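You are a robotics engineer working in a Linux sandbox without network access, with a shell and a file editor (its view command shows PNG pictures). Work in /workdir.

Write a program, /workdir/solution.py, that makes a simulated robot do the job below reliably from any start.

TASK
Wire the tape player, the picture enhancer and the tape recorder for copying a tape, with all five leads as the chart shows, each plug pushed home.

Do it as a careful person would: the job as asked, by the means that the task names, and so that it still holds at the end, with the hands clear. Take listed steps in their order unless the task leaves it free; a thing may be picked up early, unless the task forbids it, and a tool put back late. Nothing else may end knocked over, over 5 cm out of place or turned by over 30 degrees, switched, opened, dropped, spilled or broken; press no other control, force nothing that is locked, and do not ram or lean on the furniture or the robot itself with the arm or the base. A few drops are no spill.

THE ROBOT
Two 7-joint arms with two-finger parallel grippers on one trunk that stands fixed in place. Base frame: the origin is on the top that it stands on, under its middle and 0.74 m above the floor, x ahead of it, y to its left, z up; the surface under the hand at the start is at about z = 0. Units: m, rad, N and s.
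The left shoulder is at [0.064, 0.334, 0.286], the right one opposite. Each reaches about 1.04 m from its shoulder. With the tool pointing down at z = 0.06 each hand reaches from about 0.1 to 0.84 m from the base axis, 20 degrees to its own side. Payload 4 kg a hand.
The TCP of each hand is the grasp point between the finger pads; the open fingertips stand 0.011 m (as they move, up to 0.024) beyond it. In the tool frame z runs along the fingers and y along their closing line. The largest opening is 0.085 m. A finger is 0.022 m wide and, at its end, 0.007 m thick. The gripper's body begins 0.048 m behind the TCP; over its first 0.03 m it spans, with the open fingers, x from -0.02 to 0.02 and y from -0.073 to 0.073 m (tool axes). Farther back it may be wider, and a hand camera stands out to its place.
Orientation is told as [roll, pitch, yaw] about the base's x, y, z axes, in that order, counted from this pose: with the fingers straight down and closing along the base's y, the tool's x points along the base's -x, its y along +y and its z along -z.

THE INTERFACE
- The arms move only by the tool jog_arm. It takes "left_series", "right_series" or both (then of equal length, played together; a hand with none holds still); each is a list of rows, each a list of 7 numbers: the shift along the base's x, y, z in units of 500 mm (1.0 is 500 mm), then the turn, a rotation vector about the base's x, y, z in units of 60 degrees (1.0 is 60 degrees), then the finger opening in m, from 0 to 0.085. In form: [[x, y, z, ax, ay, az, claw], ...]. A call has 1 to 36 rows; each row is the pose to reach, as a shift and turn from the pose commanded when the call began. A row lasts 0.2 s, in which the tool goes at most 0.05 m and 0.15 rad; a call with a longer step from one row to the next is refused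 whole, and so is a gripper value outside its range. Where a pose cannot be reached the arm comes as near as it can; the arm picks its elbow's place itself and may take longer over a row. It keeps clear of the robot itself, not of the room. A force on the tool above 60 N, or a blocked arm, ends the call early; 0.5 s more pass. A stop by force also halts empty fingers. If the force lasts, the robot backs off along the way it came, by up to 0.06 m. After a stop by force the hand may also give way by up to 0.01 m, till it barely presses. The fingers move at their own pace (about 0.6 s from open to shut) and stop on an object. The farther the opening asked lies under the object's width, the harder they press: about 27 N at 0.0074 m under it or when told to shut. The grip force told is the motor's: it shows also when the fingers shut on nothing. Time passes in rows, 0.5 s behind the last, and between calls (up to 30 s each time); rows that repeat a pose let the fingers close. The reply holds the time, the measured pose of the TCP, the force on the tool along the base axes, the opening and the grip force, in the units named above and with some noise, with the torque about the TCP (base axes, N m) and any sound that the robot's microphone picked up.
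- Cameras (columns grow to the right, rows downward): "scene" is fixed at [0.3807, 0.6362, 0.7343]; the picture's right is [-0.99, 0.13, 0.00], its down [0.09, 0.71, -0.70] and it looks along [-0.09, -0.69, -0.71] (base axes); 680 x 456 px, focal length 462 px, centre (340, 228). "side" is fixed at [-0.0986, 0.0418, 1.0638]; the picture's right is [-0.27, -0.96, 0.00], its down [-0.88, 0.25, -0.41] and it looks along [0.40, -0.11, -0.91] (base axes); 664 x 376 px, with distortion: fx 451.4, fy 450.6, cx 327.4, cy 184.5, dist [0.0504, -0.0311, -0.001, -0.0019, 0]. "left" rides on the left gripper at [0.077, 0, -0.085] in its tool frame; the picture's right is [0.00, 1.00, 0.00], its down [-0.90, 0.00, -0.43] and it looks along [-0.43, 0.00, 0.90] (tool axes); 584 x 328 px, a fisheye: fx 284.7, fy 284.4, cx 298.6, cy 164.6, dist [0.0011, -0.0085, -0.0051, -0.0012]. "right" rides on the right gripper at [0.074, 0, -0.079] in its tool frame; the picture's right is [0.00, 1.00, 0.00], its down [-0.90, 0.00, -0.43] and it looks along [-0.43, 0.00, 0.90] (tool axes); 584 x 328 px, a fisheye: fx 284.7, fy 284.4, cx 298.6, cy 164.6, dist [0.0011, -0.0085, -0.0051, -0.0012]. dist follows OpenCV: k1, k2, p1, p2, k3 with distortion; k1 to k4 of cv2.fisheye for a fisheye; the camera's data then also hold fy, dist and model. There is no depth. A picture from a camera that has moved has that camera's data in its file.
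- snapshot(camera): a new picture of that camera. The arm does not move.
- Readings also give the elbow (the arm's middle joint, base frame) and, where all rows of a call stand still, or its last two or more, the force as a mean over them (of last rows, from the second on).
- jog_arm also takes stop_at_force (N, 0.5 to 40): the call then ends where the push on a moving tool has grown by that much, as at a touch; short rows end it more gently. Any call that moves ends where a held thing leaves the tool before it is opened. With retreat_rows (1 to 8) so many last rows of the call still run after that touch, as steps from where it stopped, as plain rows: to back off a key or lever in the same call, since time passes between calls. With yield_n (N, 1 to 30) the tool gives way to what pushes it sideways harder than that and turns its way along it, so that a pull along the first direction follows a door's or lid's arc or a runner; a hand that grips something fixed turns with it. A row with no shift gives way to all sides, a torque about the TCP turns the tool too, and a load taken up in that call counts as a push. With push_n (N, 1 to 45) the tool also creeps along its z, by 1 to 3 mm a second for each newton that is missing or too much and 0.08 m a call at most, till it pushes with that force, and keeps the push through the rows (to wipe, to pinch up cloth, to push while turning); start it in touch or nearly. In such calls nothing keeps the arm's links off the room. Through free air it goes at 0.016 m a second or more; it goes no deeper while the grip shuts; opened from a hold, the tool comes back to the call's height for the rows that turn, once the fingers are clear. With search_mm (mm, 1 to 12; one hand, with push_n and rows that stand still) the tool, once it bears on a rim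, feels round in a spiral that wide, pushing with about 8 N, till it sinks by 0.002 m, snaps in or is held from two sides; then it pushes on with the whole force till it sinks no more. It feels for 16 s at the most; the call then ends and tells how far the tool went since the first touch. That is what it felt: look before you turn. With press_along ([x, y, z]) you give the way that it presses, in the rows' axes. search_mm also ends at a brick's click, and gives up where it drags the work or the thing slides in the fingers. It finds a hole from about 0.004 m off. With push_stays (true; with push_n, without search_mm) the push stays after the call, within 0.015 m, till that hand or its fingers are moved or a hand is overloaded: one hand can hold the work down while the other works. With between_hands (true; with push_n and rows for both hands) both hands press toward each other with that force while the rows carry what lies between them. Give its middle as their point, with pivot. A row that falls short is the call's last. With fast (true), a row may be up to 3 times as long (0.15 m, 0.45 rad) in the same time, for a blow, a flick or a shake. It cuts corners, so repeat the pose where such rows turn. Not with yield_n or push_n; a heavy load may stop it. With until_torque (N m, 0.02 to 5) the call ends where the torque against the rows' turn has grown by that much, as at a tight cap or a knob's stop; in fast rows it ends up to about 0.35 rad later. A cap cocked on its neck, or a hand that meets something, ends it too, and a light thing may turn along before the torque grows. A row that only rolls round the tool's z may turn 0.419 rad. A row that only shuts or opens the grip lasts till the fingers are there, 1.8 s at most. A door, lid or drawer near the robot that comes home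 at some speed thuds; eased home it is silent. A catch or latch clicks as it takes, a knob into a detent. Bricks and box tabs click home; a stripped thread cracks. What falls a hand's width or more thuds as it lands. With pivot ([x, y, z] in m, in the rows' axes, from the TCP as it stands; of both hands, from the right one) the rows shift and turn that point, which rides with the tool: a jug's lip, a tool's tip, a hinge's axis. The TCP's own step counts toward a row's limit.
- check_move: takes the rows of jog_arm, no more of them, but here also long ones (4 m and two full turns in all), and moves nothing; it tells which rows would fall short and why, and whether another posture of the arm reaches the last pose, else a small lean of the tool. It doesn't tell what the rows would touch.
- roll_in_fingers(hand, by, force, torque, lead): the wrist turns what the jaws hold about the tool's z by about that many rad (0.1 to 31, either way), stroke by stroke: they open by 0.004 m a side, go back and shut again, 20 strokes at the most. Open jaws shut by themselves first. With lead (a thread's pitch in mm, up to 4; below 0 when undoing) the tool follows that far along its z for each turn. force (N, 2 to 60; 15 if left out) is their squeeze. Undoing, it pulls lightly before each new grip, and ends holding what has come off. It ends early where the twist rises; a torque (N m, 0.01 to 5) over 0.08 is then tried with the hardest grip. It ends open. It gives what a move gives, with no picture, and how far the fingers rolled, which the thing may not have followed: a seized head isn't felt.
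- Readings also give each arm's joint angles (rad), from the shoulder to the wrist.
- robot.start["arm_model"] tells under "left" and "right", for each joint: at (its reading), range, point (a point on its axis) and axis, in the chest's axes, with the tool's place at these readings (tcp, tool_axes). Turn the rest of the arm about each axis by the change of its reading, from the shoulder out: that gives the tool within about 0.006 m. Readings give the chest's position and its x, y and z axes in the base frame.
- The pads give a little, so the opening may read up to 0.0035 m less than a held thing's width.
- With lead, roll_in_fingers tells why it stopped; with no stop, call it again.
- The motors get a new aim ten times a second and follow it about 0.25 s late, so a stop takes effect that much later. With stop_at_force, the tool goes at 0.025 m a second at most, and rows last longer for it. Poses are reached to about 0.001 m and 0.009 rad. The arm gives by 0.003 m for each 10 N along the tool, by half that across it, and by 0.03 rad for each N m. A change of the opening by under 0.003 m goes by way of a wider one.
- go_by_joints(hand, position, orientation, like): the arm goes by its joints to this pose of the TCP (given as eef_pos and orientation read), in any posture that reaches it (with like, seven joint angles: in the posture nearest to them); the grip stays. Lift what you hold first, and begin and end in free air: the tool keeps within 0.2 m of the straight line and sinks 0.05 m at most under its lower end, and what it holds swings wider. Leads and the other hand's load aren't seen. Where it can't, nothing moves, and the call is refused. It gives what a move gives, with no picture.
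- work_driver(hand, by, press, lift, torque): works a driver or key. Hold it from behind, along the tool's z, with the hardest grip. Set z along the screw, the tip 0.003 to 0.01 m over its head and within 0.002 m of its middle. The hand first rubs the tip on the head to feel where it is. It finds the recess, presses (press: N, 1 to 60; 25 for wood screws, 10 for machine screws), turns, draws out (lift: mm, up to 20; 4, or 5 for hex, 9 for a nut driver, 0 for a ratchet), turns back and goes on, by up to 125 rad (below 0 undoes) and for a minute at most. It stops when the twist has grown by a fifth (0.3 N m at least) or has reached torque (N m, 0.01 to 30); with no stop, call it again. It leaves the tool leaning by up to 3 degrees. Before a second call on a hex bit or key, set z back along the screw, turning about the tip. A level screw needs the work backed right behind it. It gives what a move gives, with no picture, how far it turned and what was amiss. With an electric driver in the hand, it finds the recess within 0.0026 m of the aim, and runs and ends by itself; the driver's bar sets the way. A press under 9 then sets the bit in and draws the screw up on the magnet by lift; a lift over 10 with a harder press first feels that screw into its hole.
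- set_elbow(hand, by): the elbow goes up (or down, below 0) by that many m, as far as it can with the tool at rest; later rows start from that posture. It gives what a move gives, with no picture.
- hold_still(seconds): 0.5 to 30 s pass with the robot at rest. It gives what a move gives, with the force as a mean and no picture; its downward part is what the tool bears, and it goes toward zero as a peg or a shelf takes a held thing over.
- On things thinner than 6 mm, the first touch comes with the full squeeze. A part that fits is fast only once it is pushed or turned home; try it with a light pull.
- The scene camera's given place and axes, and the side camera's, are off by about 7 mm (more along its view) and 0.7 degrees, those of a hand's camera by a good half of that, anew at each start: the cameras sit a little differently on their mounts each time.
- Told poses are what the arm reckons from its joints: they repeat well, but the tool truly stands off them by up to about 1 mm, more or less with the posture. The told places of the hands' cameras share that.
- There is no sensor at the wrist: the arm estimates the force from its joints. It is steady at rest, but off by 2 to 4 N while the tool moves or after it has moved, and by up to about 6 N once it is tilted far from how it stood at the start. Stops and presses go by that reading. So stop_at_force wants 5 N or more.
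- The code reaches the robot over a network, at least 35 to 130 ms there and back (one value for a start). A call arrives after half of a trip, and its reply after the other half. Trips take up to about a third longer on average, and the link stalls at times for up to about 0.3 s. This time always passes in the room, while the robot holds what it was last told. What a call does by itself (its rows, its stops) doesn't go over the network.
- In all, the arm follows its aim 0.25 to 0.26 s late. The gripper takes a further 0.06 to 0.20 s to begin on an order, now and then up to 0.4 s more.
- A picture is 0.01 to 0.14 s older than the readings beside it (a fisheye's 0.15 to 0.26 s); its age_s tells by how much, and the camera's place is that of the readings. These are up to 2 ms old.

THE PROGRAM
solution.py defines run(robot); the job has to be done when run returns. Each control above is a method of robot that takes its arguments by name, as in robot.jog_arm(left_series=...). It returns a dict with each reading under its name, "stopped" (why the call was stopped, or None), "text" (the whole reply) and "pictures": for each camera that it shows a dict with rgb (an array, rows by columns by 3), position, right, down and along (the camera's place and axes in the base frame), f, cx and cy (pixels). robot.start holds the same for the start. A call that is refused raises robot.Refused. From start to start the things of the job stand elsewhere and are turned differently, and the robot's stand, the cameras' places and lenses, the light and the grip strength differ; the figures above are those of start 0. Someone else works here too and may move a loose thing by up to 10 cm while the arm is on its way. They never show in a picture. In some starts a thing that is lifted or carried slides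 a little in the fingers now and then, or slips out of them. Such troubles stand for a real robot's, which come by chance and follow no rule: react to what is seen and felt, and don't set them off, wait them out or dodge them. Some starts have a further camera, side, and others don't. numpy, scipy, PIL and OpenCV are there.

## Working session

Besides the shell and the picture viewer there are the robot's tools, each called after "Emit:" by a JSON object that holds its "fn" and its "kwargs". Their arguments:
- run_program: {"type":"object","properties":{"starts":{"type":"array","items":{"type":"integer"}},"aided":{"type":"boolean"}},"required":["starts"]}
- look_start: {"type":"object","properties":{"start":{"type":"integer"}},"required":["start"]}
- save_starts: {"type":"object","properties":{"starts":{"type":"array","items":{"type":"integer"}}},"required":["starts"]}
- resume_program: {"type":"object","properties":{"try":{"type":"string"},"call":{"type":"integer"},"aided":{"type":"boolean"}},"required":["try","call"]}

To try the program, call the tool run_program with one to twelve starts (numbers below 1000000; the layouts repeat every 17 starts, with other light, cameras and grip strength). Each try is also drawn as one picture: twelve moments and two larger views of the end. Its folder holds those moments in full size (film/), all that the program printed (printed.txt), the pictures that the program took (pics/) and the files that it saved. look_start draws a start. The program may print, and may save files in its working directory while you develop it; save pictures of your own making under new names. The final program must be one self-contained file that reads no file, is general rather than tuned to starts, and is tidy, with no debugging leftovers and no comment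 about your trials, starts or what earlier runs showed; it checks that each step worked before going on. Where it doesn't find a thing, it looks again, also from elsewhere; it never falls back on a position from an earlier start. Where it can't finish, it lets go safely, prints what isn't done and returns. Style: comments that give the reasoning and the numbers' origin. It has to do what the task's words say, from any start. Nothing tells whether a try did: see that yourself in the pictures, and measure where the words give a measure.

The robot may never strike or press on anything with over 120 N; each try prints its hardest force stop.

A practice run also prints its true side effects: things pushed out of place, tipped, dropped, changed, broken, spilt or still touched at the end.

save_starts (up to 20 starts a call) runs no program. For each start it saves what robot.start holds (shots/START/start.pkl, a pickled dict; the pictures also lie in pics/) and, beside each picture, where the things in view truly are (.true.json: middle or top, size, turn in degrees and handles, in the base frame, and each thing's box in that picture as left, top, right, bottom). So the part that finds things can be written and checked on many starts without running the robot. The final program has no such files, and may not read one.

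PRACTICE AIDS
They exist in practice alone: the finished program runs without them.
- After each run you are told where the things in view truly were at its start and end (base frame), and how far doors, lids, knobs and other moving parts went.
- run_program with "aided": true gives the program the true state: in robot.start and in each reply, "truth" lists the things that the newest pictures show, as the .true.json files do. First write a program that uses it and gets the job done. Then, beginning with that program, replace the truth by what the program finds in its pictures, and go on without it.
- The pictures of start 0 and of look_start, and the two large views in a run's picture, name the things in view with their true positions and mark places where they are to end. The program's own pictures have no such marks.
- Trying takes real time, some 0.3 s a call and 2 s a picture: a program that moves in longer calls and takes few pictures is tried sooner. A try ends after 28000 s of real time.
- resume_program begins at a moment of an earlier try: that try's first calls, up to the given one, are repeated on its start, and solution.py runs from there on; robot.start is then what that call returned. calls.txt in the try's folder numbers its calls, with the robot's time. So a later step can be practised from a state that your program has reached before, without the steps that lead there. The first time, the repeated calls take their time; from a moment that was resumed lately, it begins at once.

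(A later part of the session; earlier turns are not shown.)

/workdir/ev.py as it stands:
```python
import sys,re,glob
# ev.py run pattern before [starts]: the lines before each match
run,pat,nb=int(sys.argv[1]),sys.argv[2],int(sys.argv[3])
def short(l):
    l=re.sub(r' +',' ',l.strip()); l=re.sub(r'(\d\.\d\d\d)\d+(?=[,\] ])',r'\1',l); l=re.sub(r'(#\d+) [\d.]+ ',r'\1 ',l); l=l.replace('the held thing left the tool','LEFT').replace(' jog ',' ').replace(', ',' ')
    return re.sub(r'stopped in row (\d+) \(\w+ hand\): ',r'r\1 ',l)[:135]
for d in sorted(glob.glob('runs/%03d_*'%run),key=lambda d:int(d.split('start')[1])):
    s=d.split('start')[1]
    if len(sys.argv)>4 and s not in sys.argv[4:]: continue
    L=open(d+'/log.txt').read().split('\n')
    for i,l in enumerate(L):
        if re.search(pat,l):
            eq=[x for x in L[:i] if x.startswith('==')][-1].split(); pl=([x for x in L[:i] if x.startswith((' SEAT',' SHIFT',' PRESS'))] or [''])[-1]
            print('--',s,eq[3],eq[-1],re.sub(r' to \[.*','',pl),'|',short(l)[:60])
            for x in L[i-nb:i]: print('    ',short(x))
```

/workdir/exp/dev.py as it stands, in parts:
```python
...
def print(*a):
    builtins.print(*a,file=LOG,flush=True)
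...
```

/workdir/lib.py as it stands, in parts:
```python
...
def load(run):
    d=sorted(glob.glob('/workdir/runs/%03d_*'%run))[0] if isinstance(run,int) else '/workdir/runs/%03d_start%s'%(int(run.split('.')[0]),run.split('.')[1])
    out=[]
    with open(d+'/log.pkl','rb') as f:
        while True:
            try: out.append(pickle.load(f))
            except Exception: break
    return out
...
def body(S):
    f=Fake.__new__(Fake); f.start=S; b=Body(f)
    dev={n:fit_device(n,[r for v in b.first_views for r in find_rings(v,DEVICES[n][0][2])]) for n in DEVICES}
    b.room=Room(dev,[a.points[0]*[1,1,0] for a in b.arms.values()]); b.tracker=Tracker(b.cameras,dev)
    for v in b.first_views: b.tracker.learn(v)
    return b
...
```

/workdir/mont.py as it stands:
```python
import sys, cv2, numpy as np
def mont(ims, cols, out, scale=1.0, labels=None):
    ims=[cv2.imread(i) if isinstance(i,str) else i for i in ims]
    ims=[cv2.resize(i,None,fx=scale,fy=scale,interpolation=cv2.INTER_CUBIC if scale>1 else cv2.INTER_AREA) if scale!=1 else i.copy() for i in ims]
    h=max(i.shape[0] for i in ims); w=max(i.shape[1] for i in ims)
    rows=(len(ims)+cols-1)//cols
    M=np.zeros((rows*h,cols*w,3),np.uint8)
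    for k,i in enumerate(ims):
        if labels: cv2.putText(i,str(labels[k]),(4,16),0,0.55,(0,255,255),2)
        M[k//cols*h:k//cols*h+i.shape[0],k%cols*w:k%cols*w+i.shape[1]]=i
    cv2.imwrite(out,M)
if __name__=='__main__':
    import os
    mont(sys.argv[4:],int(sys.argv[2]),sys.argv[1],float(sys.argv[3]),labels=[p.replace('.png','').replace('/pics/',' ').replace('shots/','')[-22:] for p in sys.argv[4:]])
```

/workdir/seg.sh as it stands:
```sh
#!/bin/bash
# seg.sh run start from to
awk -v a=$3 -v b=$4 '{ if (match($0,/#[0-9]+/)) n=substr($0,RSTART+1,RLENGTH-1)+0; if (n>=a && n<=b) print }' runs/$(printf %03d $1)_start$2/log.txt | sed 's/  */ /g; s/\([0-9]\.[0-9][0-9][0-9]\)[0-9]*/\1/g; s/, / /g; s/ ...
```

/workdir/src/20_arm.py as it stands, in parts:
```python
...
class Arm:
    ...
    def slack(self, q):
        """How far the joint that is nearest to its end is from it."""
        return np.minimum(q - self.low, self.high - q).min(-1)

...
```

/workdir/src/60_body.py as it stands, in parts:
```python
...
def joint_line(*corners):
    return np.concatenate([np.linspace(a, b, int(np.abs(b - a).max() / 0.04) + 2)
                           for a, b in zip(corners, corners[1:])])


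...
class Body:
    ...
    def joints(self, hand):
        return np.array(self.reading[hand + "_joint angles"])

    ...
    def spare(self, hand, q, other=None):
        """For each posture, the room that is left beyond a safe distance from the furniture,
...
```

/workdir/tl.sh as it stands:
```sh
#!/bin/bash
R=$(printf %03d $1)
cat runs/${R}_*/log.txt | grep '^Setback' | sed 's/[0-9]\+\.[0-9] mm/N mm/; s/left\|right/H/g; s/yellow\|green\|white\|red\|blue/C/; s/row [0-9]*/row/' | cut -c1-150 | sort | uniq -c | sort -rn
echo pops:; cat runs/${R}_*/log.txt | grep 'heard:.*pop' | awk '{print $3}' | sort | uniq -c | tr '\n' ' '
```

```bash
cd /workdir && export OMP_NUM_THREADS=1 OPENBLAS_NUM_THREADS=1; ./tl.sh 51; python3 sm.py 51 523 525 527 530 | cut -c1-190; grep -c PRESS runs/051_*/log.txt | tr '\n' ' '
```

```text
      4 Setback: the plug did not snap in.
      3 Setback: the fingers came down on something.
      2 Setback: the lead is caught.
      2 Setback: the H arm did not get there (None).
      1 Setback: the plug is not where it was measuC.
      1 Setback: the fingers are N mm apart, which is no proper hold.
      1 Setback: the arm has no room for that move.
      1 Setback: no way to take the C plug where it lies.
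      1 Setback: no free C plug was found.
pops:
START 523
  unpin 2 HEAVE rec (8 -2 3)
  #97 yellow e1 (297 -57 6) h-122 t0 g3 SEAT l r0 l42 k0 s-135 c2.0 !fingers came down on somethi
  #224 white r1 (365 112 6) h-77 t0 g3 SEAT r r0 l42 k24 s-90 c2.6 !plug did not snap in.
  #267 white p1 (360 118 6) h-30 t0 g3 SEAT r r0 l58 k24 s165 c4.1 PRESS1
  #312 white r2 (343 273 11) h78 t0 SEAT r r0 l42 k0 s-75 c2.4 !fingers are 2.8 mm apart, wh
  #331 white r3 (391 331 19) h-144 t52 SHIFT l r60 l-25 k0 st13>(337 412 11) s112 c0.8 !plug is not where it was mea
  #346 white r4 g21 !no free white plug was found
  #503 white r5 SHIFT l r0 l25 k0 st98>(342 50 50) s-135 c3.9 FOLLOW
START 525
  unpin 1
  #39 yellow p1 (327 354 6) h90 t0 SHIFT l r0 l-50 k0 st7>(258 467 8) s112 c0.2
  #170 white r1 (311 -358 6) h-86 t0 SHOVE rec (5 -2 2)
  #191 white r2 (312 -359 6) h-85 t0 SHIFT l r0 l50 k25 st13>(271 -211 8) s-90 c2.2 !left arm did not get there (
  #202 white r3 (312 -359 6) h-85 t0 SHIFT l r0 l50 k25 st7>(258 -284 8) s-90 c1.9
  #227 white r4 (264 -289 6) h-69 t0 SHIFT l r0 l25 k0 st7>(293 -254 8) s-67 c1.5 !fingers came down on somethi
  #257 white r5 (264 -289 6) h-68 t0 SEAT r r0 l58 k0 s-75 c3.5 !fingers came down on somethi
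  #308 white r6 (254 -294 8) h-69 t3 SHIFT l r0 l25 k25 st7>(297 -259 8) s-67 c2.2
START 527
  unpin 2 HEAVE rec (28 -7 10)
  #134 green r1 (374 -511 6) h-72 t0 g6 SHIFT r r0 l0 k-25 st7>(279 -544 8) s-90 c1.8 !lead is caught. HEAVE rec (3 0 1) HEAVE rec (0 0 0) HEAVE rec no SHOVE rec no
  #262 green r2 (371 -514 6) h-81 t0 SHIFT r r0 l-25 k25 st7>(247 -479 8) s-113 c2.0
  #354 white r1 (195 -390 6) h-98 t0 SHIFT l r0 l50 k0 st50>(248 -248 8) s-67 c2.4
  #436 red r1 (158 -387 6) h-96 t0 SHIFT r r0 l50 k-38 st7>(223 -393 8) s-113 c3.9
START 530
  unpin 5 HEAVE rec (3 2 0) HEAVE pla no SHOVE pla (11 -1 2)
  #200 green r1 (451 -545 6) h-72 t0 SHIFT r r0 l0 k0 st7>(273 -564 8) s-113 c0.7
  #239 green e1 (409 -191 12) h-21 t-26 g3 SHOVE enh (38 0 2)
  #274 green e2 (423 -190 12) h-37 t-26 g4 SEAT l r0 l50 k-12 s165 c2.5 !lead is caught.
  #322 green e3 (626 -128 30) h-2 t-46 !no way to take green plug wh
  #330 green e4 SHIFT r r0 l50 k0 st86>(292 -189 43) s127 c4.1 FOLLOW
  #360 green e5 (272 -140 6) h80 t0 SEAT l r0 l22 k0 s180 c2.8 !right arm did not get there 
  #433 white r1 (336 -369 6) h-86 t0 SEAT r r0 l22 k-12 s-120 c3.4 !arm has no room for that mov
  #462 white r2 (335 -399 6) h-127 t0 SHIFT l r0 l50 k0 st74>(304 -410 8) s-113 c2.6
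  #550 red r1 (308 -402 6) h-48 t0 SHIFT l r0 l25 k0 st7>(292 -407 8) s-113 c1.1
  #612 blue p1 (325 77 8) h137 t-6 SEAT l r0 l42 k-12 s75 c1.9 !plug did not snap in.
runs/051_start522/log.txt:7 runs/051_start523/log.txt:7 runs/051_start524/log.txt:6 runs/051_start525/log.txt:6 runs/051_start526/log.txt:6 runs/051_start527/log.txt:6 runs/051_start528/log.txt:6 runs/051_start529/log.txt:6 runs/051_start530/log.txt:7 runs/051_start531/log.txt:6 runs/051_start532/log.txt:7 runs/051_start533/log.txt:6 
```

```bash
cd /workdir && export OMP_NUM_THREADS=1 OPENBLAS_NUM_THREADS=1; python3 ev.py 51 "did not get there" 8 | cut -c1-200; python3 ev.py 51 "did not snap" 10 | cut -c1-200
```

```text
-- 525 white 2  SHIFT left roll 0 lean 50 skew 25 rev 0 st 0.013 side -90 | Setback: the left arm did not get there (None).
     #196 close_views right [0.317 -0.361 0.162] F [1.02 -0.01 1.34] gap 0.0235
     PLUG #197 [ 0.311 -0.359 0.006] head -85 tilt 0 match 0.52 err [-1.2 -0.4 -0.5] yaw -176.0 tilt 90
     SHIFT left roll 0 lean 50 skew 25 rev 0 st 0.013 side -90 to [ 0.271 -0.211 0.008] cost 2.21
     #198 get_ready right [0.351 -0.328 0.719] F [1.6 1.2 -0.5] gap 0.0235
     #199 get_ready go_ right [0.351 -0.328 0.719] F [1.5 1.0 -0.4] gap 0.0235
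     #200 get_ready left [0.395 -0.147 0.716] F [1.1 2.6 -3.7] gap 0.024
     #201 get_ready left [0.307 -0.351 0.218] F [1.9 2.4 -3.1] gap 0.024
     #202 get_ready go_ left [0.307 -0.351 0.219] F [1.6 2.4 -3.9] gap 0.024
-- 526 blue 1  PRESS #439 ('recorder', 'PAUSE') | Stopped: the right arm did not get there (None).
     #443 press right [0.437 -0.359 0.110] F [-2.0 -0.5 0.0] gap 0.0235
     #444 press right [0.453 -0.341 0.109] F [-1.3 0.5 0.6] gap 0.0235
     #445 press right [0.454 -0.341 0.110] F [-0.02 -1.04 0.23] gap 0.0128
     #446 press right [0.454 -0.341 0.109] F [-1.29 -2.66 15.48] gap 0.0128
     #447 press right [0.454 -0.342 0.109] F [-1.06 -1.44 0.6] gap 0.0235
     #448 press right [0.406 -0.387 0.192] F [-2.0 -1.8 -0.2] gap 0.0235
     #449 go_ right [0.509 -0.395 0.542] F [-0.9 -2.3 -0.7] gap 0.0235
     #450 go_ right [0.154 -0.445 1.123] F [-1.5 0.2 -0.5] gap 0.0235
-- 530 green 5  SEAT left roll 0 lean 22 skew 0 rev 0 st 0.019 side 180 | Setback: the right arm did not get there (None).
     #367 close_views right [0.245 -0.161 0.113] F [-0.3 1.1 1.2] gap 0.0241
     #368 close_views right [0.261 -0.161 0.114] F [0.3 0.5 0.3] gap 0.0241
     #369 close_views right [0.261 -0.162 0.114] F [-0.13 0.28 0.5] gap 0.0241
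     PLUG #370 [ 0.272 -0.139 0.006] head 80 tilt 0 match 0.84 err [ 1. 0.4 -0.5] yaw -10.0 tilt 90
     SEAT left roll 0 lean 22 skew 0 rev 0 st 0.019 side 180 to [ 0.506 -0.145 0.08 ] cost 2.80
     #371 get_ready go_ right [0.429 -0.173 0.319] F [-2.2 2.6 0.9] gap 0.0241
     #372 get_ready go_ right [0.494 -0.118 0.395] F [1.1 1.8 0.3] gap 0.0241
     #373 get_ready go_ right [0.502 0.283 0.587] F [5.1 1.7 -0.9] gap 0.0241
-- 522 green 2  SEAT right roll 0 lean 58 skew -12 rev 0 st 0.019 side -60 | Setback: the plug did not snap in.
     #116 carry_out right [0.468 -0.167 0.128] F [-2.3 -0.1 -1.3] gap 0.0128
     #118 push_home right [0.468 -0.167 0.127] F [-1.8 -0.2 -0.7] gap 0.0128
     #119 push_home right [0.469 -0.167 0.120] F [-0.5 0.0 0.8] gap 0.012 TOUCH r9
     #120 push_home right [0.462 -0.161 0.105] F [-2.14 1.66 6.83] gap 0.012 the right tool went since the first touch: [-0.007 0.006 -0.014
     #121 push_home right [0.461 -0.159 0.102] F [-4.79 0.42 10.96] gap 0.0128
     #122 lay_back right [0.325 -0.356 0.105] F [2.6 1.6 2.2] gap 0.0128
     #123 lay_back right [0.324 -0.356 0.037] F [2.8 -1.7 5.9] gap 0.012 TOUCH r16
     #124 lay_back right [0.324 -0.356 0.035] F [2.4 0.0 5.8] gap 0.012 TOUCH r3
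     #125 lay_back right [0.324 -0.355 0.035] F [2.14 0.01 2.47] gap 0.0276
     #126 lay_back right [0.324 -0.354 0.104] F [0.8 0.9 0.8] gap 0.0276
-- 523 white 1  SEAT right roll 0 lean 42 skew 24 rev 0 st 0.019 side -90 | Setback: the plug did not snap in.
     #255 push_home right [0.453 -0.253 0.124] F [-2.0 1.6 -1.0] gap 0.0129
     #256 push_home right [0.453 -0.254 0.099] F [-2.9 0.8 12.4] gap 0.0129
     #257 push_home right [0.453 -0.253 0.099] F [-3.78 0.74 7.32] gap 0.012 the right tool went since the first touch: [0.0 0.001 0.000] r2
     #258 push_home right [0.453 -0.253 0.099] F [-3.71 -1.88 16.65] gap 0.0129
     #259 lay_back right [0.36 0.087 0.109] F [-3.0 -1.0 0.0] gap 0.0129
     #260 lay_back right [0.358 0.125 0.106] F [-1.3 -0.1 -0.5] gap 0.0129
     #261 lay_back right [0.358 0.125 0.027] F [-3.1 0.2 2.9] gap 0.012 TOUCH r17
     #262 lay_back right [0.358 0.126 0.027] F [-2.9 0.0 4.6] gap 0.0129
     #263 lay_back right [0.358 0.126 0.027] F [-1.93 0.49 0.69] gap 0.0315
     #264 lay_back right [0.358 0.125 0.255] F [-0.6 -0.4 -0.6] gap 0.0315
-- 530 blue 1  SEAT left roll 0 lean 42 skew -12 rev 0 st 0.019 side 75 | Setback: the plug did not snap in.
     #627 carry_out left [0.470 0.189 0.128] F [0.7 -1.8 2.2] gap 0.0129
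     #629 push_home left [0.471 0.189 0.129] F [0.6 -2.5 2.0] gap 0.0129
     #630 push_home left [0.472 0.189 0.116] F [0.3 -2.7 5.3] gap 0.012 TOUCH r12
     #631 push_home left [0.478 0.189 0.110] F [-0.32 -1.07 10.25] gap 0.012 the left tool went since the first touch: [0.005 -0.000 -0.006]
     #632 push_home left [0.477 0.186 0.108] F [-1.88 1.19 15.48] gap 0.0129
     #633 lay_back left [0.333 0.067 0.112] F [1.0 -1.0 2.4] gap 0.0129
     #634 lay_back left [0.332 0.067 0.035] F [0.0 -0.9 5.8] gap 0.012 TOUCH r18
     #635 lay_back left [0.332 0.067 0.035] F [-0.5 -1.3 4.5] gap 0.012 TOUCH r2
     #636 lay_back left [0.333 0.066 0.034] F [0.3 -2.35 3.38] gap 0.0277
     #637 lay_back left [0.333 0.067 0.205] F [0.5 -2.3 3.1] gap 0.028
-- 532 blue 1  SEAT right roll 0 lean 58 skew -12 rev 0 st 0.019 side -120 | Setback: the plug did not snap in.
     #394 carry_out right [0.442 -0.334 0.131] F [-0.3 0.8 -1.2] gap 0.0128
     #396 push_home right [0.442 -0.335 0.131] F [0.2 1.7 -2.0] gap 0.0128
     #397 push_home right [0.442 -0.337 0.118] F [-0.6 -0.4 0.1] gap 0.012 TOUCH r12
     #398 push_home right [0.438 -0.340 0.115] F [0.31 0.93 6.3] gap 0.012 the right tool went since the first touch: [-0.004 -0.003 -0.003]
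     #399 push_home right [0.439 -0.337 0.111] F [3.65 1.48 12.77] gap 0.0128
     #400 lay_back right [0.211 -0.388 0.107] F [-0.8 1.9 -0.5] gap 0.0128
     #401 lay_back right [0.214 -0.388 0.030] F [-0.3 2.6 -0.3] gap 0.012 TOUCH r18
     #402 lay_back right [0.215 -0.387 0.026] F [-1.0 1.6 -0.8] gap 0.012 TOUCH r2
     #403 lay_back right [0.215 -0.387 0.026] F [-0.89 2.05 -1.41] gap 0.0276
     #404 lay_back right [0.216 -0.386 0.077] F [-1.5 1.7 -2.1] gap 0.0276
```

```bash
cd /workdir && export OMP_NUM_THREADS=1 OPENBLAS_NUM_THREADS=1; ./seg.sh 51 523 312 520 | grep -v "^      " | cut -c1-170; cat > t33.py <<'E'
from lib import *
last=None
for name,n,kw,r in load('51.523'):
    if name=='snapshot' and 300<n<530:
        T=[(t['centre'],t['tilt'],t['yaw']) for t in r['truth'] if t['name']=='white plug' and t['centre'][2]<0.085]
        if T and T!=last: print(n,T); last=T
E
python3 t33.py
```

```text
 #312 carry_out right [0.376 0.261 0.221] F [-2.7 1.4 -2.9] gap 0.023
 PRESS #312 ('recorder' 'SOUND 1')
== #312 t686 white ('recorder' 'SOUND 1') 2
 #313 survey right [0.401 -0.185 0.275] F [1.5 -0.1 -2.4] gap 0.023
 #314 survey right [0.401 -0.185 0.274] F [1.03 0.66 -1.74] gap 0.023
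 guess #315 white [0.337 0.286 0.006] head 88 match 0.47
 #316 close_views left [0.376 0.367 0.179] F [-0.5 -0.2 0.7] gap 0.023
 #317 close_views left [0.376 0.367 0.180] F [-1.21 -0.26 0.07] gap 0.023
 #319 close_views left [0.310 0.298 0.206] F [-1.2 0.7 -0.6] gap 0.023
 #320 close_views left [0.311 0.298 0.206] F [-1.23 0.71 -0.67] gap 0.023
 PLUG #321 [0.342 0.273 0.011] head 78 tilt 0 match 0.31 err [-109.4 32.3 -77.9] yaw 121.0 tilt 0
 SEAT right roll 0 lean 42 skew 0 rev 0 st 0.019 side -75 to [ 0.454 -0.235 0.094] cost 2.36
 #322 get_ready left [0.350 0.328 0.719] F [-1.5 0.1 1.5] gap 0.023
 #323 get_ready right [0.339 0.257 0.221] F [-2.8 1.2 -0.8] gap 0.023
 #324 take right [0.339 0.257 0.051] F [-1.4 0.9 -2.2] gap 0.023
 #326 take right [0.339 0.257 0.026] F [-2.8 0.8 -1.2] gap 0.023
 #327 take right [0.339 0.257 0.026] F [-2.32 1.09 -1.61] gap 0.002
 #328 lay_back right [0.339 0.257 0.027] F [-1.6 1.3 -2.0] gap 0.002
 #329 lay_back right [0.339 0.259 0.026] F [-1.5 2.1 -2.0] gap 0.002
 #330 lay_back right [0.339 0.259 0.026] F [-1.35 0.72 -2.99] gap 0.023
 #331 lay_back right [0.339 0.258 0.216] F [-0.9 2.8 -3.3] gap 0.023
Setback: the fingers are 2.8 mm apart which is no proper hold.
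== #331 t724 white ('recorder' 'SOUND 1') 3
 guess #331 white [0.342 0.273 0.012] head 78 match 0.80
 #332 close_views right [0.537 -0.008 0.495] F [-1.9 1.4 -3.1] gap 0.023
 #333 close_views right [0.350 -0.328 0.719] F [-2.2 2.5 -0.4] gap 0.023
 #334 close_views left [0.373 0.329 0.199] F [-1.4 -0.2 0.8] gap 0.023
 #335 close_views left [0.373 0.329 0.200] F [-1.46 -0.49 -0.19] gap 0.023
 #337 close_views left [0.305 0.235 0.210] F [-0.8 1.2 0.4] gap 0.023
 #338 close_views left [0.305 0.235 0.210] F [-0.6 0.82 0.38] gap 0.023
 PLUG #339 [0.390 0.331 0.018] head -144 tilt 52 match 0.34 err [-61.2 90.4 -70.1] yaw 121.0 tilt 0
 SHIFT left roll 60 lean -25 skew 0 rev 0 st 0.013 side 112 to [0.337 0.412 0.011] cost 0.81
 #340 get_ready go_ left [0.556 0.378 0.233] F [-1.6 -0.7 0.8] gap 0.023
 #341 get_ready go_ left [0.379 0.367 0.187] F [-3.9 0.1 2.2] gap 0.023
 #342 take left [0.379 0.367 0.038] F [-4.2 -1.4 1.8] gap 0.023
 #343 take left [0.379 0.368 0.037] F [-3.9 -0.8 1.7] gap 0.023
 #345 lay_back left [0.378 0.368 0.037] F [-4.03 -0.71 1.88] gap 0.023
 #346 lay_back left [0.379 0.367 0.188] F [-4.2 -0.5 0.3] gap 0.023
Setback: the plug is not where it was measured.
== #346 t768 white ('recorder' 'SOUND 1') 4
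 guess #346 white [0.390 0.331 0.019] head -144 match 0.80
 #347 close_views left [0.374 0.428 0.130] F [-2.3 0.4 0.6] gap 0.023
 #348 close_views left [0.374 0.428 0.131] F [-3.2 -0.41 -0.16] gap 0.023
 #350 close_views left [0.368 0.461 0.095] F [-5.1 0.6 0.7] gap 0.023
 #351 close_views left [0.368 0.461 0.095] F [-4.54 0.44 1.17] gap 0.023
 #353 survey right [0.309 -0.216 0.342] F [-1.6 2.1 -1.7] gap 0.023
 #354 survey right [0.31 -0.216 0.342] F [-1.66 2.5 -1.36] gap 0.023
 guess #355 white [0.347 0.247 0.006] head -65 match 0.45
 #356 close_views left [0.373 0.387 0.163] F [-2.0 0.6 1.0] gap 0.023
 #357 close_views left [0.373 0.387 0.163] F [-1.76 0.16 0.52] gap 0.023
 #359 close_views right [0.351 -0.328 0.718] F [-1.0 3.2 -1.5] gap 0.023
 #360 close_views left [0.639 0.299 0.497] F [-3.9 0.9 -0.5] gap 0.023
 #361 close_views left [0.276 0.226 0.196] F [0.5 0.1 -0.2] gap 0.023
 #362 close_views left [0.276 0.225 0.196] F [-0.49 0.98 0.6] gap 0.023
 guess #363 white [0.343 0.251 0.013] head 98 match 0.80
 #364 close_views left [0.286 0.217 0.211] F [-1.3 0.1 -0.1] gap 0.023
 #365 close_views left [0.286 0.217 0.211] F [-1.25 0.52 0.63] gap 0.023
 #367 close_views left [0.365 0.247 0.219] F [-0.3 -0.1 -0.4] gap 0.023
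 #368 close_views left [0.365 0.247 0.219] F [0.08 -0.76 -0.51] gap 0.023
 guess #369 white [0.562 0.421 0.006] head -176 match 0.50
 #370 close_views left [0.532 0.434 0.105] F [-2.5 0.6 1.3] gap 0.023
 #371 close_views left [0.531 0.433 0.104] F [-2.2 0.55 0.73] gap 0.023
 #373 close_views left [0.522 0.471 0.086] F [-3.4 -0.3 0.9] gap 0.023
 #374 close_views left [0.522 0.471 0.086] F [-4.17 -0.2 1.57] gap 0.023
 guess #375 white [0.401 0.411 0.006] head 53 match 0.48
 #376 close_views left [0.331 0.438 0.089] F [-1.9 0.1 1.6] gap 0.023
 #377 close_views left [0.331 0.438 0.089] F [-2.11 -0.29 0.97] gap 0.023
 #379 close_views left [0.348 0.443 0.096] F [-5.1 1.1 0.8] gap 0.023
 #380 close_views left [0.348 0.443 0.096] F [-4.76 1.09 1.84] gap 0.023
 #382 survey left [0.243 0.186 0.333] F [-1.1 0.3 0.3] gap 0.023
 #383 survey left [0.243 0.186 0.333] F [-1.43 0.15 1.24] gap 0.023
 #385 survey right [0.352 -0.372 0.340] F [0.4 0.7 -1.2] gap 0.023
 #386 survey right [0.352 -0.372 0.340] F [0.49 0.44 -1.38] gap 0.023
 #388 survey left [0.313 0.341 0.335] F [0.4 1.4 1.5] gap 0.023
 #389 survey left [0.313 0.341 0.334] F [-0.03 0.24 1.19] gap 0.023
 guess #390 white [ 0.372 -0.099 0.006] head -77 match 0.38
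 #391 close_views left [0.352 0.328 0.720] F [-2.4 0.0 1.2] gap 0.023
 #392 close_views right [0.287 -0.067 0.077] F [-0.4 0.8 0.8] gap 0.023
 #393 close_views right [0.287 -0.067 0.078] F [-0.01 0.94 0.43] gap 0.023
 #395 close_views right [0.297 -0.067 0.085] F [-2.6 2.2 -0.6] gap 0.023
 #396 close_views right [0.305 -0.065 0.093] F [-3.1 1.8 -1.6] gap 0.023
 #397 close_views right [0.306 -0.064 0.093] F [-3.12 2.14 -1.27] gap 0.023
 guess #398 white [0.402 0.011 0.006] head -72 match 0.41
 #399 close_views right [0.303 -0.021 0.106] F [-1.3 0.9 -1.4] gap 0.023
 #400 close_views right [0.302 0.027 0.129] F [-1.9 2.5 -2.0] gap 0.023
 #401 close_views right [0.302 0.027 0.129] F [-1.87 2.69 -2.21] gap 0.023
 #403 close_views right [0.290 0.035 0.117] F [-4.0 1.3 -1.0] gap 0.023
 #404 close_views right [0.290 0.035 0.117] F [-3.94 1.29 -0.71] gap 0.023
 guess #405 white [0.419 0.097 0.081] head 9 match 0.80
 #406 close_views left [0.351 0.087 0.237] F [-1.1 1.0 1.3] gap 0.023
 #407 close_views left [0.351 0.086 0.237] F [0.32 0.3 0.44] gap 0.023
 #409 close_views right [0.366 -0.324 0.332] F [1.9 -0.9 1.3] gap 0.023
 #410 close_views right [0.352 -0.329 0.718] F [-3.5 2.6 0.7] gap 0.023
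 #411 close_views left [0.324 0.045 0.216] F [1.7 0.8 1.0] gap 0.023
 #412 close_views left [0.324 0.045 0.215] F [0.91 0.87 1.49] gap 0.023
 guess #413 white [0.378 0.091 0.006] head -73 match 0.42
 #414 close_views go_ left [0.359 0.104 0.569] F [-1.4 -0.3 1.8] gap 0.023
 #415 close_views go_ left [0.351 0.328 0.719] F [-2.7 0.3 1.3] gap 0.023
 #416 close_views right [0.404 0.187 0.592] F [-2.6 4.2 -1.3] gap 0.023
 #417 close_views right [0.293 0.056 0.129] F [-1.4 3.1 -1.4] gap 0.023
 #418 close_views right [0.293 0.056 0.129] F [-1.36 3.52 -1.27] gap 0.023
 #420 close_views right [0.265 0.097 0.115] F [-2.2 1.0 0.6] gap 0.023
 #421 close_views right [0.264 0.097 0.117] F [-2.2 1.08 -0.31] gap 0.023
 guess #422 white [0.446 0.412 0.006] head -130 match 0.49
 #423 close_views left [0.496 0.447 0.107] F [-1.5 -0.3 0.0] gap 0.023
 #424 close_views left [0.495 0.446 0.107] F [-0.85 -0.04 2.14] gap 0.023
 #426 close_views left [0.455 0.504 0.083] F [-3.7 -0.7 0.3] gap 0.023
 #427 close_views left [0.455 0.504 0.083] F [-4.5 -0.53 -0.4] gap 0.023
 guess #428 white [ 0.444 -0.258 0.081] head 0 match 0.34
 #429 close_views left [0.352 0.328 0.718] F [-1.5 -0.2 0.7] gap 0.023
 #430 close_views go_ right [0.264 0.096 0.236] F [-3.3 2.7 -3.4] gap 0.023
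 #431 close_views go_ right [0.538 0.058 0.290] F [-4.4 5.0 -0.7] gap 0.023
 #432 close_views go_ right [0.405 -0.334 0.275] F [-0.5 4.8 -2.3] gap 0.023
 #433 close_views go_ right [0.404 -0.334 0.154] F [-1.3 2.1 1.0] gap 0.023
 #434 close_views right [0.404 -0.335 0.155] F [-1.43 1.78 0.44] gap 0.023
 #436 close_views right [0.39 -0.230 0.28] F [-0.5 0.9 -2.5] gap 0.023
 #437 close_views right [0.390 -0.228 0.28] F [-0.77 1.26 -2.42] gap 0.023
 guess #438 white [ 0.593 -0.331 0.081] head -84 match 0.31
 #439 close_views right [0.553 -0.334 0.181] F [-4.6 2.4 -0.6] gap 0.023
 #440 close_views right [0.553 -0.335 0.181] F [-4.3 2.65 -0.34] gap 0.023
 #442 close_views go_ right [0.541 -0.372 0.159] F [-2.3 1.1 -1.1] gap 0.023
 #443 close_views right [0.541 -0.372 0.158] F [-2.45 1.54 -0.48] gap 0.023
 guess #444 white [ 0.433 -0.374 0.081] head -179 match 0.32
 #445 close_views right [0.46 -0.387 0.188] F [-0.4 2.7 -3.3] gap 0.023
 #446 close_views right [0.459 -0.387 0.188] F [-0.68 2.49 -3.48] gap 0.023
 #448 close_views go_ right [0.461 -0.360 0.188] F [-0.3 0.4 -3.2] gap 0.023
 #449 close_views right [0.461 -0.360 0.188] F [-0.14 0.65 -3.08] gap 0.023
 guess #450 white [ 0.271 -0.200 0.006] head -87 match 0.31
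 #451 close_views right [0.280 -0.151 0.109] F [-0.2 1.9 -1.7] gap 0.023
 #452 close_views right [0.280 -0.151 0.110] F [-0.38 2.06 -2.29] gap 0.023
 #454 close_views right [0.250 -0.199 0.192] F [1.5 3.1 -0.5] gap 0.023
 #455 close_views right [0.284 -0.205 0.159] F [-1.2 1.9 -3.2] gap 0.023
 #456 close_views right [0.283 -0.205 0.159] F [-0.97 2.26 -3.51] gap 0.023
 guess #457 white [ 0.426 -0.063 0.006] head -72 match 0.35
 #458 close_views go_ right [0.282 -0.205 0.279] F [0.3 1.5 -5.0] gap 0.023
 #459 close_views go_ right [0.514 0.011 0.358] F [-2.3 2.4 -1.8] gap 0.023
 #460 close_views go_ right [0.305 -0.039 0.293] F [-0.8 2.5 -1.7] gap 0.023
 #461 close_views go_ right [0.305 -0.039 0.174] F [-0.6 2.4 0.4] gap 0.023
 #462 close_views right [0.305 -0.039 0.173] F [-1.12 1.95 -0.06] gap 0.023
 #464 close_views right [0.314 -0.040 0.118] F [-2.8 2.9 0.7] gap 0.023
 #465 close_views right [0.314 -0.040 0.118] F [-2.46 3.39 0.56] gap 0.023
 guess #466 white [0.510 0.507 0.006] head -150 match 0.47
 #467 close_views left [0.532 0.502 0.116] F [-0.4 0.6 0.2] gap 0.023
 #468 close_views left [0.532 0.502 0.116] F [0.2 0.82 -0.01] gap 0.023
 #470 close_views left [0.525 0.474 0.108] F [0.7 0.3 -0.1] gap 0.023
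 #471 close_views left [0.525 0.474 0.108] F [0.73 0.3 -0.99] gap 0.023
 guess #472 white [ 0.445 -0.121 0.006] head -73 match 0.33
 #473 close_views right [0.323 -0.060 0.149] F [-3.7 3.3 -1.0] gap 0.023
 #474 close_views right [0.318 -0.072 0.166] F [-1.3 2.6 -1.4] gap 0.023
 #475 close_views right [0.318 -0.072 0.166] F [-0.95 3.06 -0.9] gap 0.023
 #477 close_views right [0.296 -0.079 0.140] F [0.3 3.6 0.5] gap 0.023
 #478 close_views right [0.281 -0.060 0.125] F [-1.8 0.5 -0.6] gap 0.023
 #479 close_views right [0.281 -0.060 0.125] F [-2.49 0.77 -0.4] gap 0.023
 guess #480 white [0.579 0.541 0.006] head -159 match 0.48
 #481 close_views left [0.561 0.493 0.095] F [0.9 -0.2 0.4] gap 0.023
 #482 close_views left [0.561 0.493 0.095] F [1.77 0.15 0.09] gap 0.023
 #484 close_views left [0.576 0.523 0.112] F [-0.3 0.5 0.4] gap 0.023
 #485 close_views left [0.576 0.523 0.112] F [-0.73 0.75 0.72] gap 0.023
 guess #486 white [0.628 0.072 0.006] head -128 match 0.39
 #487 close_views left [0.350 0.328 0.719] F [-1.8 -0.6 1.5] gap 0.023
 #488 close_views right [0.353 -0.003 0.239] F [-2.0 0.1 -1.1] gap 0.023
 #489 close_views right [0.551 0.039 0.238] F [-1.3 3.0 -2.3] gap 0.023
 #490 close_views right [0.551 0.039 0.238] F [-1.42 3.29 -1.94] gap 0.023
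 guess #491 white [0.646 0.237 0.006] head -82 match 0.46
 #492 close_views go_ left [0.616 0.330 0.193] F [-2.3 -0.3 1.3] gap 0.023
 #493 close_views left [0.616 0.330 0.193] F [-2.67 -0.79 1.25] gap 0.023
 guess #494 white [0.636 0.181 0.006] head -21 match 0.55
 #495 close_views right [0.351 -0.329 0.719] F [-1.6 3.1 -1.2] gap 0.023
 #496 close_views go_ left [0.599 0.391 0.274] F [-1.8 1.1 1.2] gap 0.023
 #497 close_views go_ left [0.561 0.332 0.236] F [-2.8 0.0 1.5] gap 0.023
 #498 close_views go_ left [0.596 0.315 0.164] F [-3.8 -0.8 0.1] gap 0.023
 #499 close_views left [0.596 0.315 0.164] F [-2.82 0.95 -0.03] gap 0.023
 #501 close_views left [0.580 0.413 0.112] F [-5.2 -1.1 0.2] gap 0.023
 #502 close_views left [0.580 0.413 0.112] F [-4.92 -0.26 0.87] gap 0.023
Setback: no free white plug was found.
== #503 t1059 white ('recorder' 'SOUND 1') 5
 FOLLOW #503 ('recorder' 'SOUND 1')
 #504 follow_cable left [0.495 0.297 0.255] F [-2.7 -0.3 1.3] gap 0.023
 #505 follow_cable left [0.403 0.268 0.349] F [-1.9 0.6 -0.1] gap 0.023
 #506 follow_cable left [0.403 0.268 0.349] F [-1.17 -0.4 1.16] gap 0.023
 #508 follow_cable left [0.420 0.359 0.314] F [-4.6 -1.3 0.3] gap 0.023
 #509 follow_cable left [0.420 0.360 0.314] F [-4.04 -1.35 -0.12] gap 0.023
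 #511 follow_cable left [0.452 0.231 0.298] F [0.9 -1.6 0.7] gap 0.023
 #512 follow_cable left [0.452 0.230 0.299] F [0.27 -1.26 0.61] gap 0.023
 #514 follow_cable left [0.283 0.221 0.190] F [0.3 -0.5 0.8] gap 0.023
 #515 follow_cable left [0.284 0.221 0.190] F [-0.18 0.49 1.4] gap 0.023
 #517 follow_cable left [0.246 0.315 0.180] F [-0.2 -0.6 0.2] gap 0.023
 #518 follow_cable left [0.309 0.387 0.217] F [-3.9 -1.0 -0.6] gap 0.023
 #519 follow_cable left [0.309 0.387 0.217] F [-3.66 -0.42 -0.09] gap 0.023
301 [([0.359, 0.12, 0.007], 90, -120.0), ([0.618, 0.215, 0.062], 53, 89.0)]
306 [([0.616, 0.212, 0.062], 55, 83.0)]
315 [([0.617, 0.213, 0.062], 54, 77.0)]
336 [([0.616, 0.213, 0.061], 51, 78.0)]
```

```bash
cd /workdir && export OMP_NUM_THREADS=1 OPENBLAS_NUM_THREADS=1; cat > t34.py <<'E'
from lib import *
import glob,os
D=[]
for R in sys.argv[1:]:
  for d in sorted(glob.glob('runs/%03d_*'%int(R))):
    run=R+'.'+d.split('start')[1]
    L=load(run); prev=L[0][3]; b=None
    for name,n,kw,r in L[1:]:
        if name in('note','snapshot','check_move'): continue
        if name=='go_by_joints':
            h=kw['hand']; q=np.array(r[h+'_joint angles']); e=np.abs(q-kw['like']).max(); D.append(e)
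            if e>0.25:
                b=b or body(L[0][3]); b.reading=prev
                print(run,n,h,'from',np.round(prev[h+'_joint angles'],2),'\n    like',np.round(kw['like'],2),'\n    got ',q.round(2),'slack %.2f'%b.arms[h].slack(np.array([kw['like']]))[0],'spare planned %.3f real %.3f'%(b.spare(h,joint_line(b.joints(h),np.array(kw['like']))).min(),b.spare(h,joint_line(b.joints(h),q)).min()))
        prev=r
print(len(D),np.percentile(D,[50,90,97,99]))
E
python3 t34.py 51 48; cat src/20_arm.py
```

```text
51.525 202 left from [ 1.51  0.66  0.34  1.64  0.37  0.02 -0.64] 
    like [ 1.53  0.66  0.37  1.64 -0.52  0.02  0.24] 
    got  [ 1.52  0.66  0.36  1.64 -0.12  0.02 -0.17] slack 0.89 spare planned 0.025 real 0.025
51.526 450 right from [-0.29 -0.19  0.34  1.85  2.08 -0.97  1.87] 
    like [-0.23 -0.6   0.4   1.2   1.65 -0.45  2.21] 
    got  [-0.87 -0.45  0.48  1.21  1.17 -0.9   2.1 ] slack 0.85 spare planned 0.025 real -0.007
51.530 373 right from [-0.37  0.92 -2.06  1.47 -1.97 -1.74  2.26] 
    like [ 0.08  1.   -1.74  1.27 -1.76 -0.41  2.47] 
    got  [ 0.34  0.51 -0.61  1.28 -1.37  0.43  1.34] slack 0.59 spare planned 0.016 real 0.008
705 [0.0199 0.0614 0.1024 0.136 ]


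# ---------------------------------------------------------------------------------------------
# The robot's shape and kinematics
# ---------------------------------------------------------------------------------------------

PAD_END = 0.0238       # how far the nearly shut fingertips stand beyond the TCP
PAD_HALF = 0.011       # half a finger's width
WRIST = (0, 0, -0.30)  # the wrist joint, in tool axes


@functools.cache
def hand_balls(gap):
    """The nearly shut hand as balls (x, y, z, radius) in tool axes, after its outline."""
    balls = []
    for sx, sy in itertools.product((-1, 1), (-1, 1)):
        balls += [(sx * x, sy * y, z, r) for x, y, z, r in (
            (0.0080, gap / 2 + 0.0035, 0.0205, 0.0037),        # fingertip
            (0.0060, gap / 2 + 0.0060, 0.0110, 0.0065),        # finger
            (0.0060, gap / 2 + 0.0060, -0.0020, 0.0068),
            (0.0080, gap / 2 + 0.0080, -0.0200, 0.0100),       # its two hinges
            (0.0050, gap / 2 + 0.0230, -0.0250, 0.0100),
            (0.0080, gap / 2 + 0.0060, -0.0400, 0.0120),       # inner link
            (0.0030, gap / 4 + 0.0350, -0.0470, 0.0130),       # outer link
            (0.0030, gap / 6 + 0.0490, -0.0680, 0.0140))]      # knuckle
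    for sy in (-1, 1):
        balls += [(0.0, sy * (gap / 2 + 0.0035), 0.0203, 0.0037),   # middle of the fingertip
                  (0.0, sy * 0.022, -0.072, 0.024),            # palm
                  (-0.042, sy * 0.010, -0.094, 0.016),         # box on the back of the hand
                  (-0.042, sy * 0.010, -0.110, 0.016),
                  (0.063, sy * 0.030, -0.153, 0.022)]          # housing on the wrist
    balls += [(0.063, 0.0, -0.153, 0.022), (0.080, 0.0, -0.097, 0.026)]   # ... and the camera
    balls += [(0.0, 0.0, z, 0.041) for z in (-0.115, -0.15, -0.185, -0.22)]
    return np.array(balls)


# The same, coarsely, for keeping well away from things.
HAND_HULL = np.array([(0, 0, -0.21, 0.043), (0, 0, -0.16, 0.043), (-0.008, 0, -0.11, 0.05),
                      (0.058, 0.022, -0.153, 0.03), (0.058, -0.022, -0.153, 0.03),
                      (0.08, 0, -0.097, 0.027), (0, 0.04, -0.06, 0.035), (0, -0.04, -0.06, 0.035),
                      (0, 0, -0.005, 0.03)])


class Arm:
    """One arm's kinematics, for many postures at a time."""

    # The links as balls: (joints before it, between which joints, share of the way, radius).
    LINKS = ([(1, 0, 1, s, 0.052) for s in (-0.9, -0.45, 0.0, 0.45)] + [(1, 0, 1, 1.0, 0.072)]
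             + [(2, 1, 3, s, 0.058) for s in (0.2, 0.35, 0.5, 0.65, 0.8)] + [(3, 1, 3, 1.0, 0.072)]
             + [(4, 3, 5, s, 0.052) for s in (0.25, 0.45, 0.65, 0.82)] + [(5, 3, 5, 1.0, 0.058)]
             + [(6, 5, 6, 0.3, 0.045)])
    COLUMN = 5   # so many of these balls make up the column that carries the shoulder

    def __init__(self, model, chest):
        self.at = np.array(model["at"])
        self.low, self.high = np.array(model["range"]).T
        self.points = outward(chest, model["point"])
        self.axes = unit(np.array(model["axis"]) @ chest[:3, :3].T)
        self.tool = chest @ pose(model["tcp"], turn(rotvec(np.array(model["tool_axes"]).T)))
        self.skew = np.array([np.cross(np.eye(3), a) for a in self.axes])
        self.radii = np.array([link[4] for link in self.LINKS])

    def forward(self, q):
        """For postures q (n x 7): a point on each joint's axis, the axes and the tool's pose."""
        n = len(q)
        axes, origin = np.tile(np.eye(3), (n, 1, 1)), np.zeros((n, 3))
        points, directions = np.empty((n, 7, 3)), np.empty((n, 7, 3))
        for i in range(7):
            points[:, i], directions[:, i] = axes @ self.points[i] + origin, axes @ self.axes[i]
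            angle, k = (q[:, i] - self.at[i])[:, None, None], self.skew[i]
            axes = axes @ (np.eye(3) + np.sin(angle) * k + (1 - np.cos(angle)) * (k @ k))
            origin = points[:, i] - axes @ self.points[i]
        tool = np.tile(np.eye(4), (n, 1, 1))
        tool[:, :3, :3], tool[:, :3, 3] = axes @ self.tool[:3, :3], axes @ self.tool[:3, 3] + origin
        return points, directions, tool

    def follow(self, q, goal, rounds):
        """Goes toward the goal poses with the least joint motion, as the real arm does.
        Gives the postures and what is left to go."""
        goal = np.broadcast_to(goal, (len(q), 4, 4))
        for done in range(rounds + 1):
            points, directions, tool = self.forward(q)
            swing = 0.5 * np.cross(tool[:, :3, :3], goal[:, :3, :3], axis=1).sum(2)
            error = np.concatenate([goal[:, :3, 3] - tool[:, :3, 3], 0.3 * swing], 1)
            if done == rounds:
                return q, np.abs(tool - goal).max((1, 2))
            jac = np.concatenate([np.cross(directions, tool[:, None, :3, 3] - points),
                                  0.3 * directions], 2)
            gram = jac.transpose(0, 2, 1) @ jac + 1e-5 * np.eye(6)
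            step = (jac @ np.linalg.solve(gram, error[..., None]))[..., 0]
            q = q + step / np.maximum(1, np.abs(step).max(1, keepdims=True) / 0.5)

    def slack(self, q):
        """How far the joint that is nearest to its end is from it."""
        return np.minimum(q - self.low, self.high - q).min(-1)

    def wrist(self, tools):
        return tools[..., :3, 3] - tools[..., :3, 2] * norm(self.tool[:3, 3] - self.points[5])

    def wrist_lever(self, q, way):
        """The longest lever that a force on the tool, along `way`, has about a wrist joint."""
        points, directions, tool = self.forward(q)
        levers = (np.cross(tool[:, None, :3, 3] - points, way) * directions).sum(2)
        return np.abs(levers[:, 4:]).max(1)

    def span(self, tools):
        """From the shoulder to the wrist; the elbow's range allows 0.28 to 0.73 m."""
        return norm(self.wrist(np.asarray(tools)) - self.points[1])

    def postures(self, goals):
        """Postures with the elbow up that reach the goals: (index of the goal, posture)."""
        seeds = []
        for goal in goals:
            facing = heading(self.wrist(goal) - self.points[0]) * np.sign(self.axes[0][2])
            seeds += [(facing + swivel, 0.5 + 0.2 * abs(swivel), 1.3 * swivel, 1.7, roll, bend, 0)
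                      for swivel in (-1.3, -0.8, -0.4, 0, 0.4, 0.8, 1.3)
                      for roll, bend in ((0, 1.0), (0, -0.8), (1.5, 1.0), (-1.5, 1.0))]
        index = np.repeat(np.arange(len(goals)), len(seeds) // len(goals))
        q, goals = np.array(seeds), np.array(goals)[index]
        _, directions, tool = self.forward(q)
        q[:, 6] = np.arctan2((np.cross(tool[:, :3, 1], goals[:, :3, 1]) * directions[:, 6]).sum(1),
                             (tool[:, :3, 1] * goals[:, :3, 1]).sum(1))
        q, left = self.follow(q, goals, 14)
        q = wrap(q)
        good = (left < 1e-3) & (self.slack(q) > 0)
        index, q = index[good], q[good]
        _, distinct = np.unique(np.c_[index, np.round(q / 0.5)], axis=0, return_index=True)
        return index[distinct], q[distinct]

    def link_centres(self, points):
        return np.stack([points[:, a] + s * (points[:, b] - points[:, a])
                         for _, a, b, s, _ in self.LINKS], 1)
```

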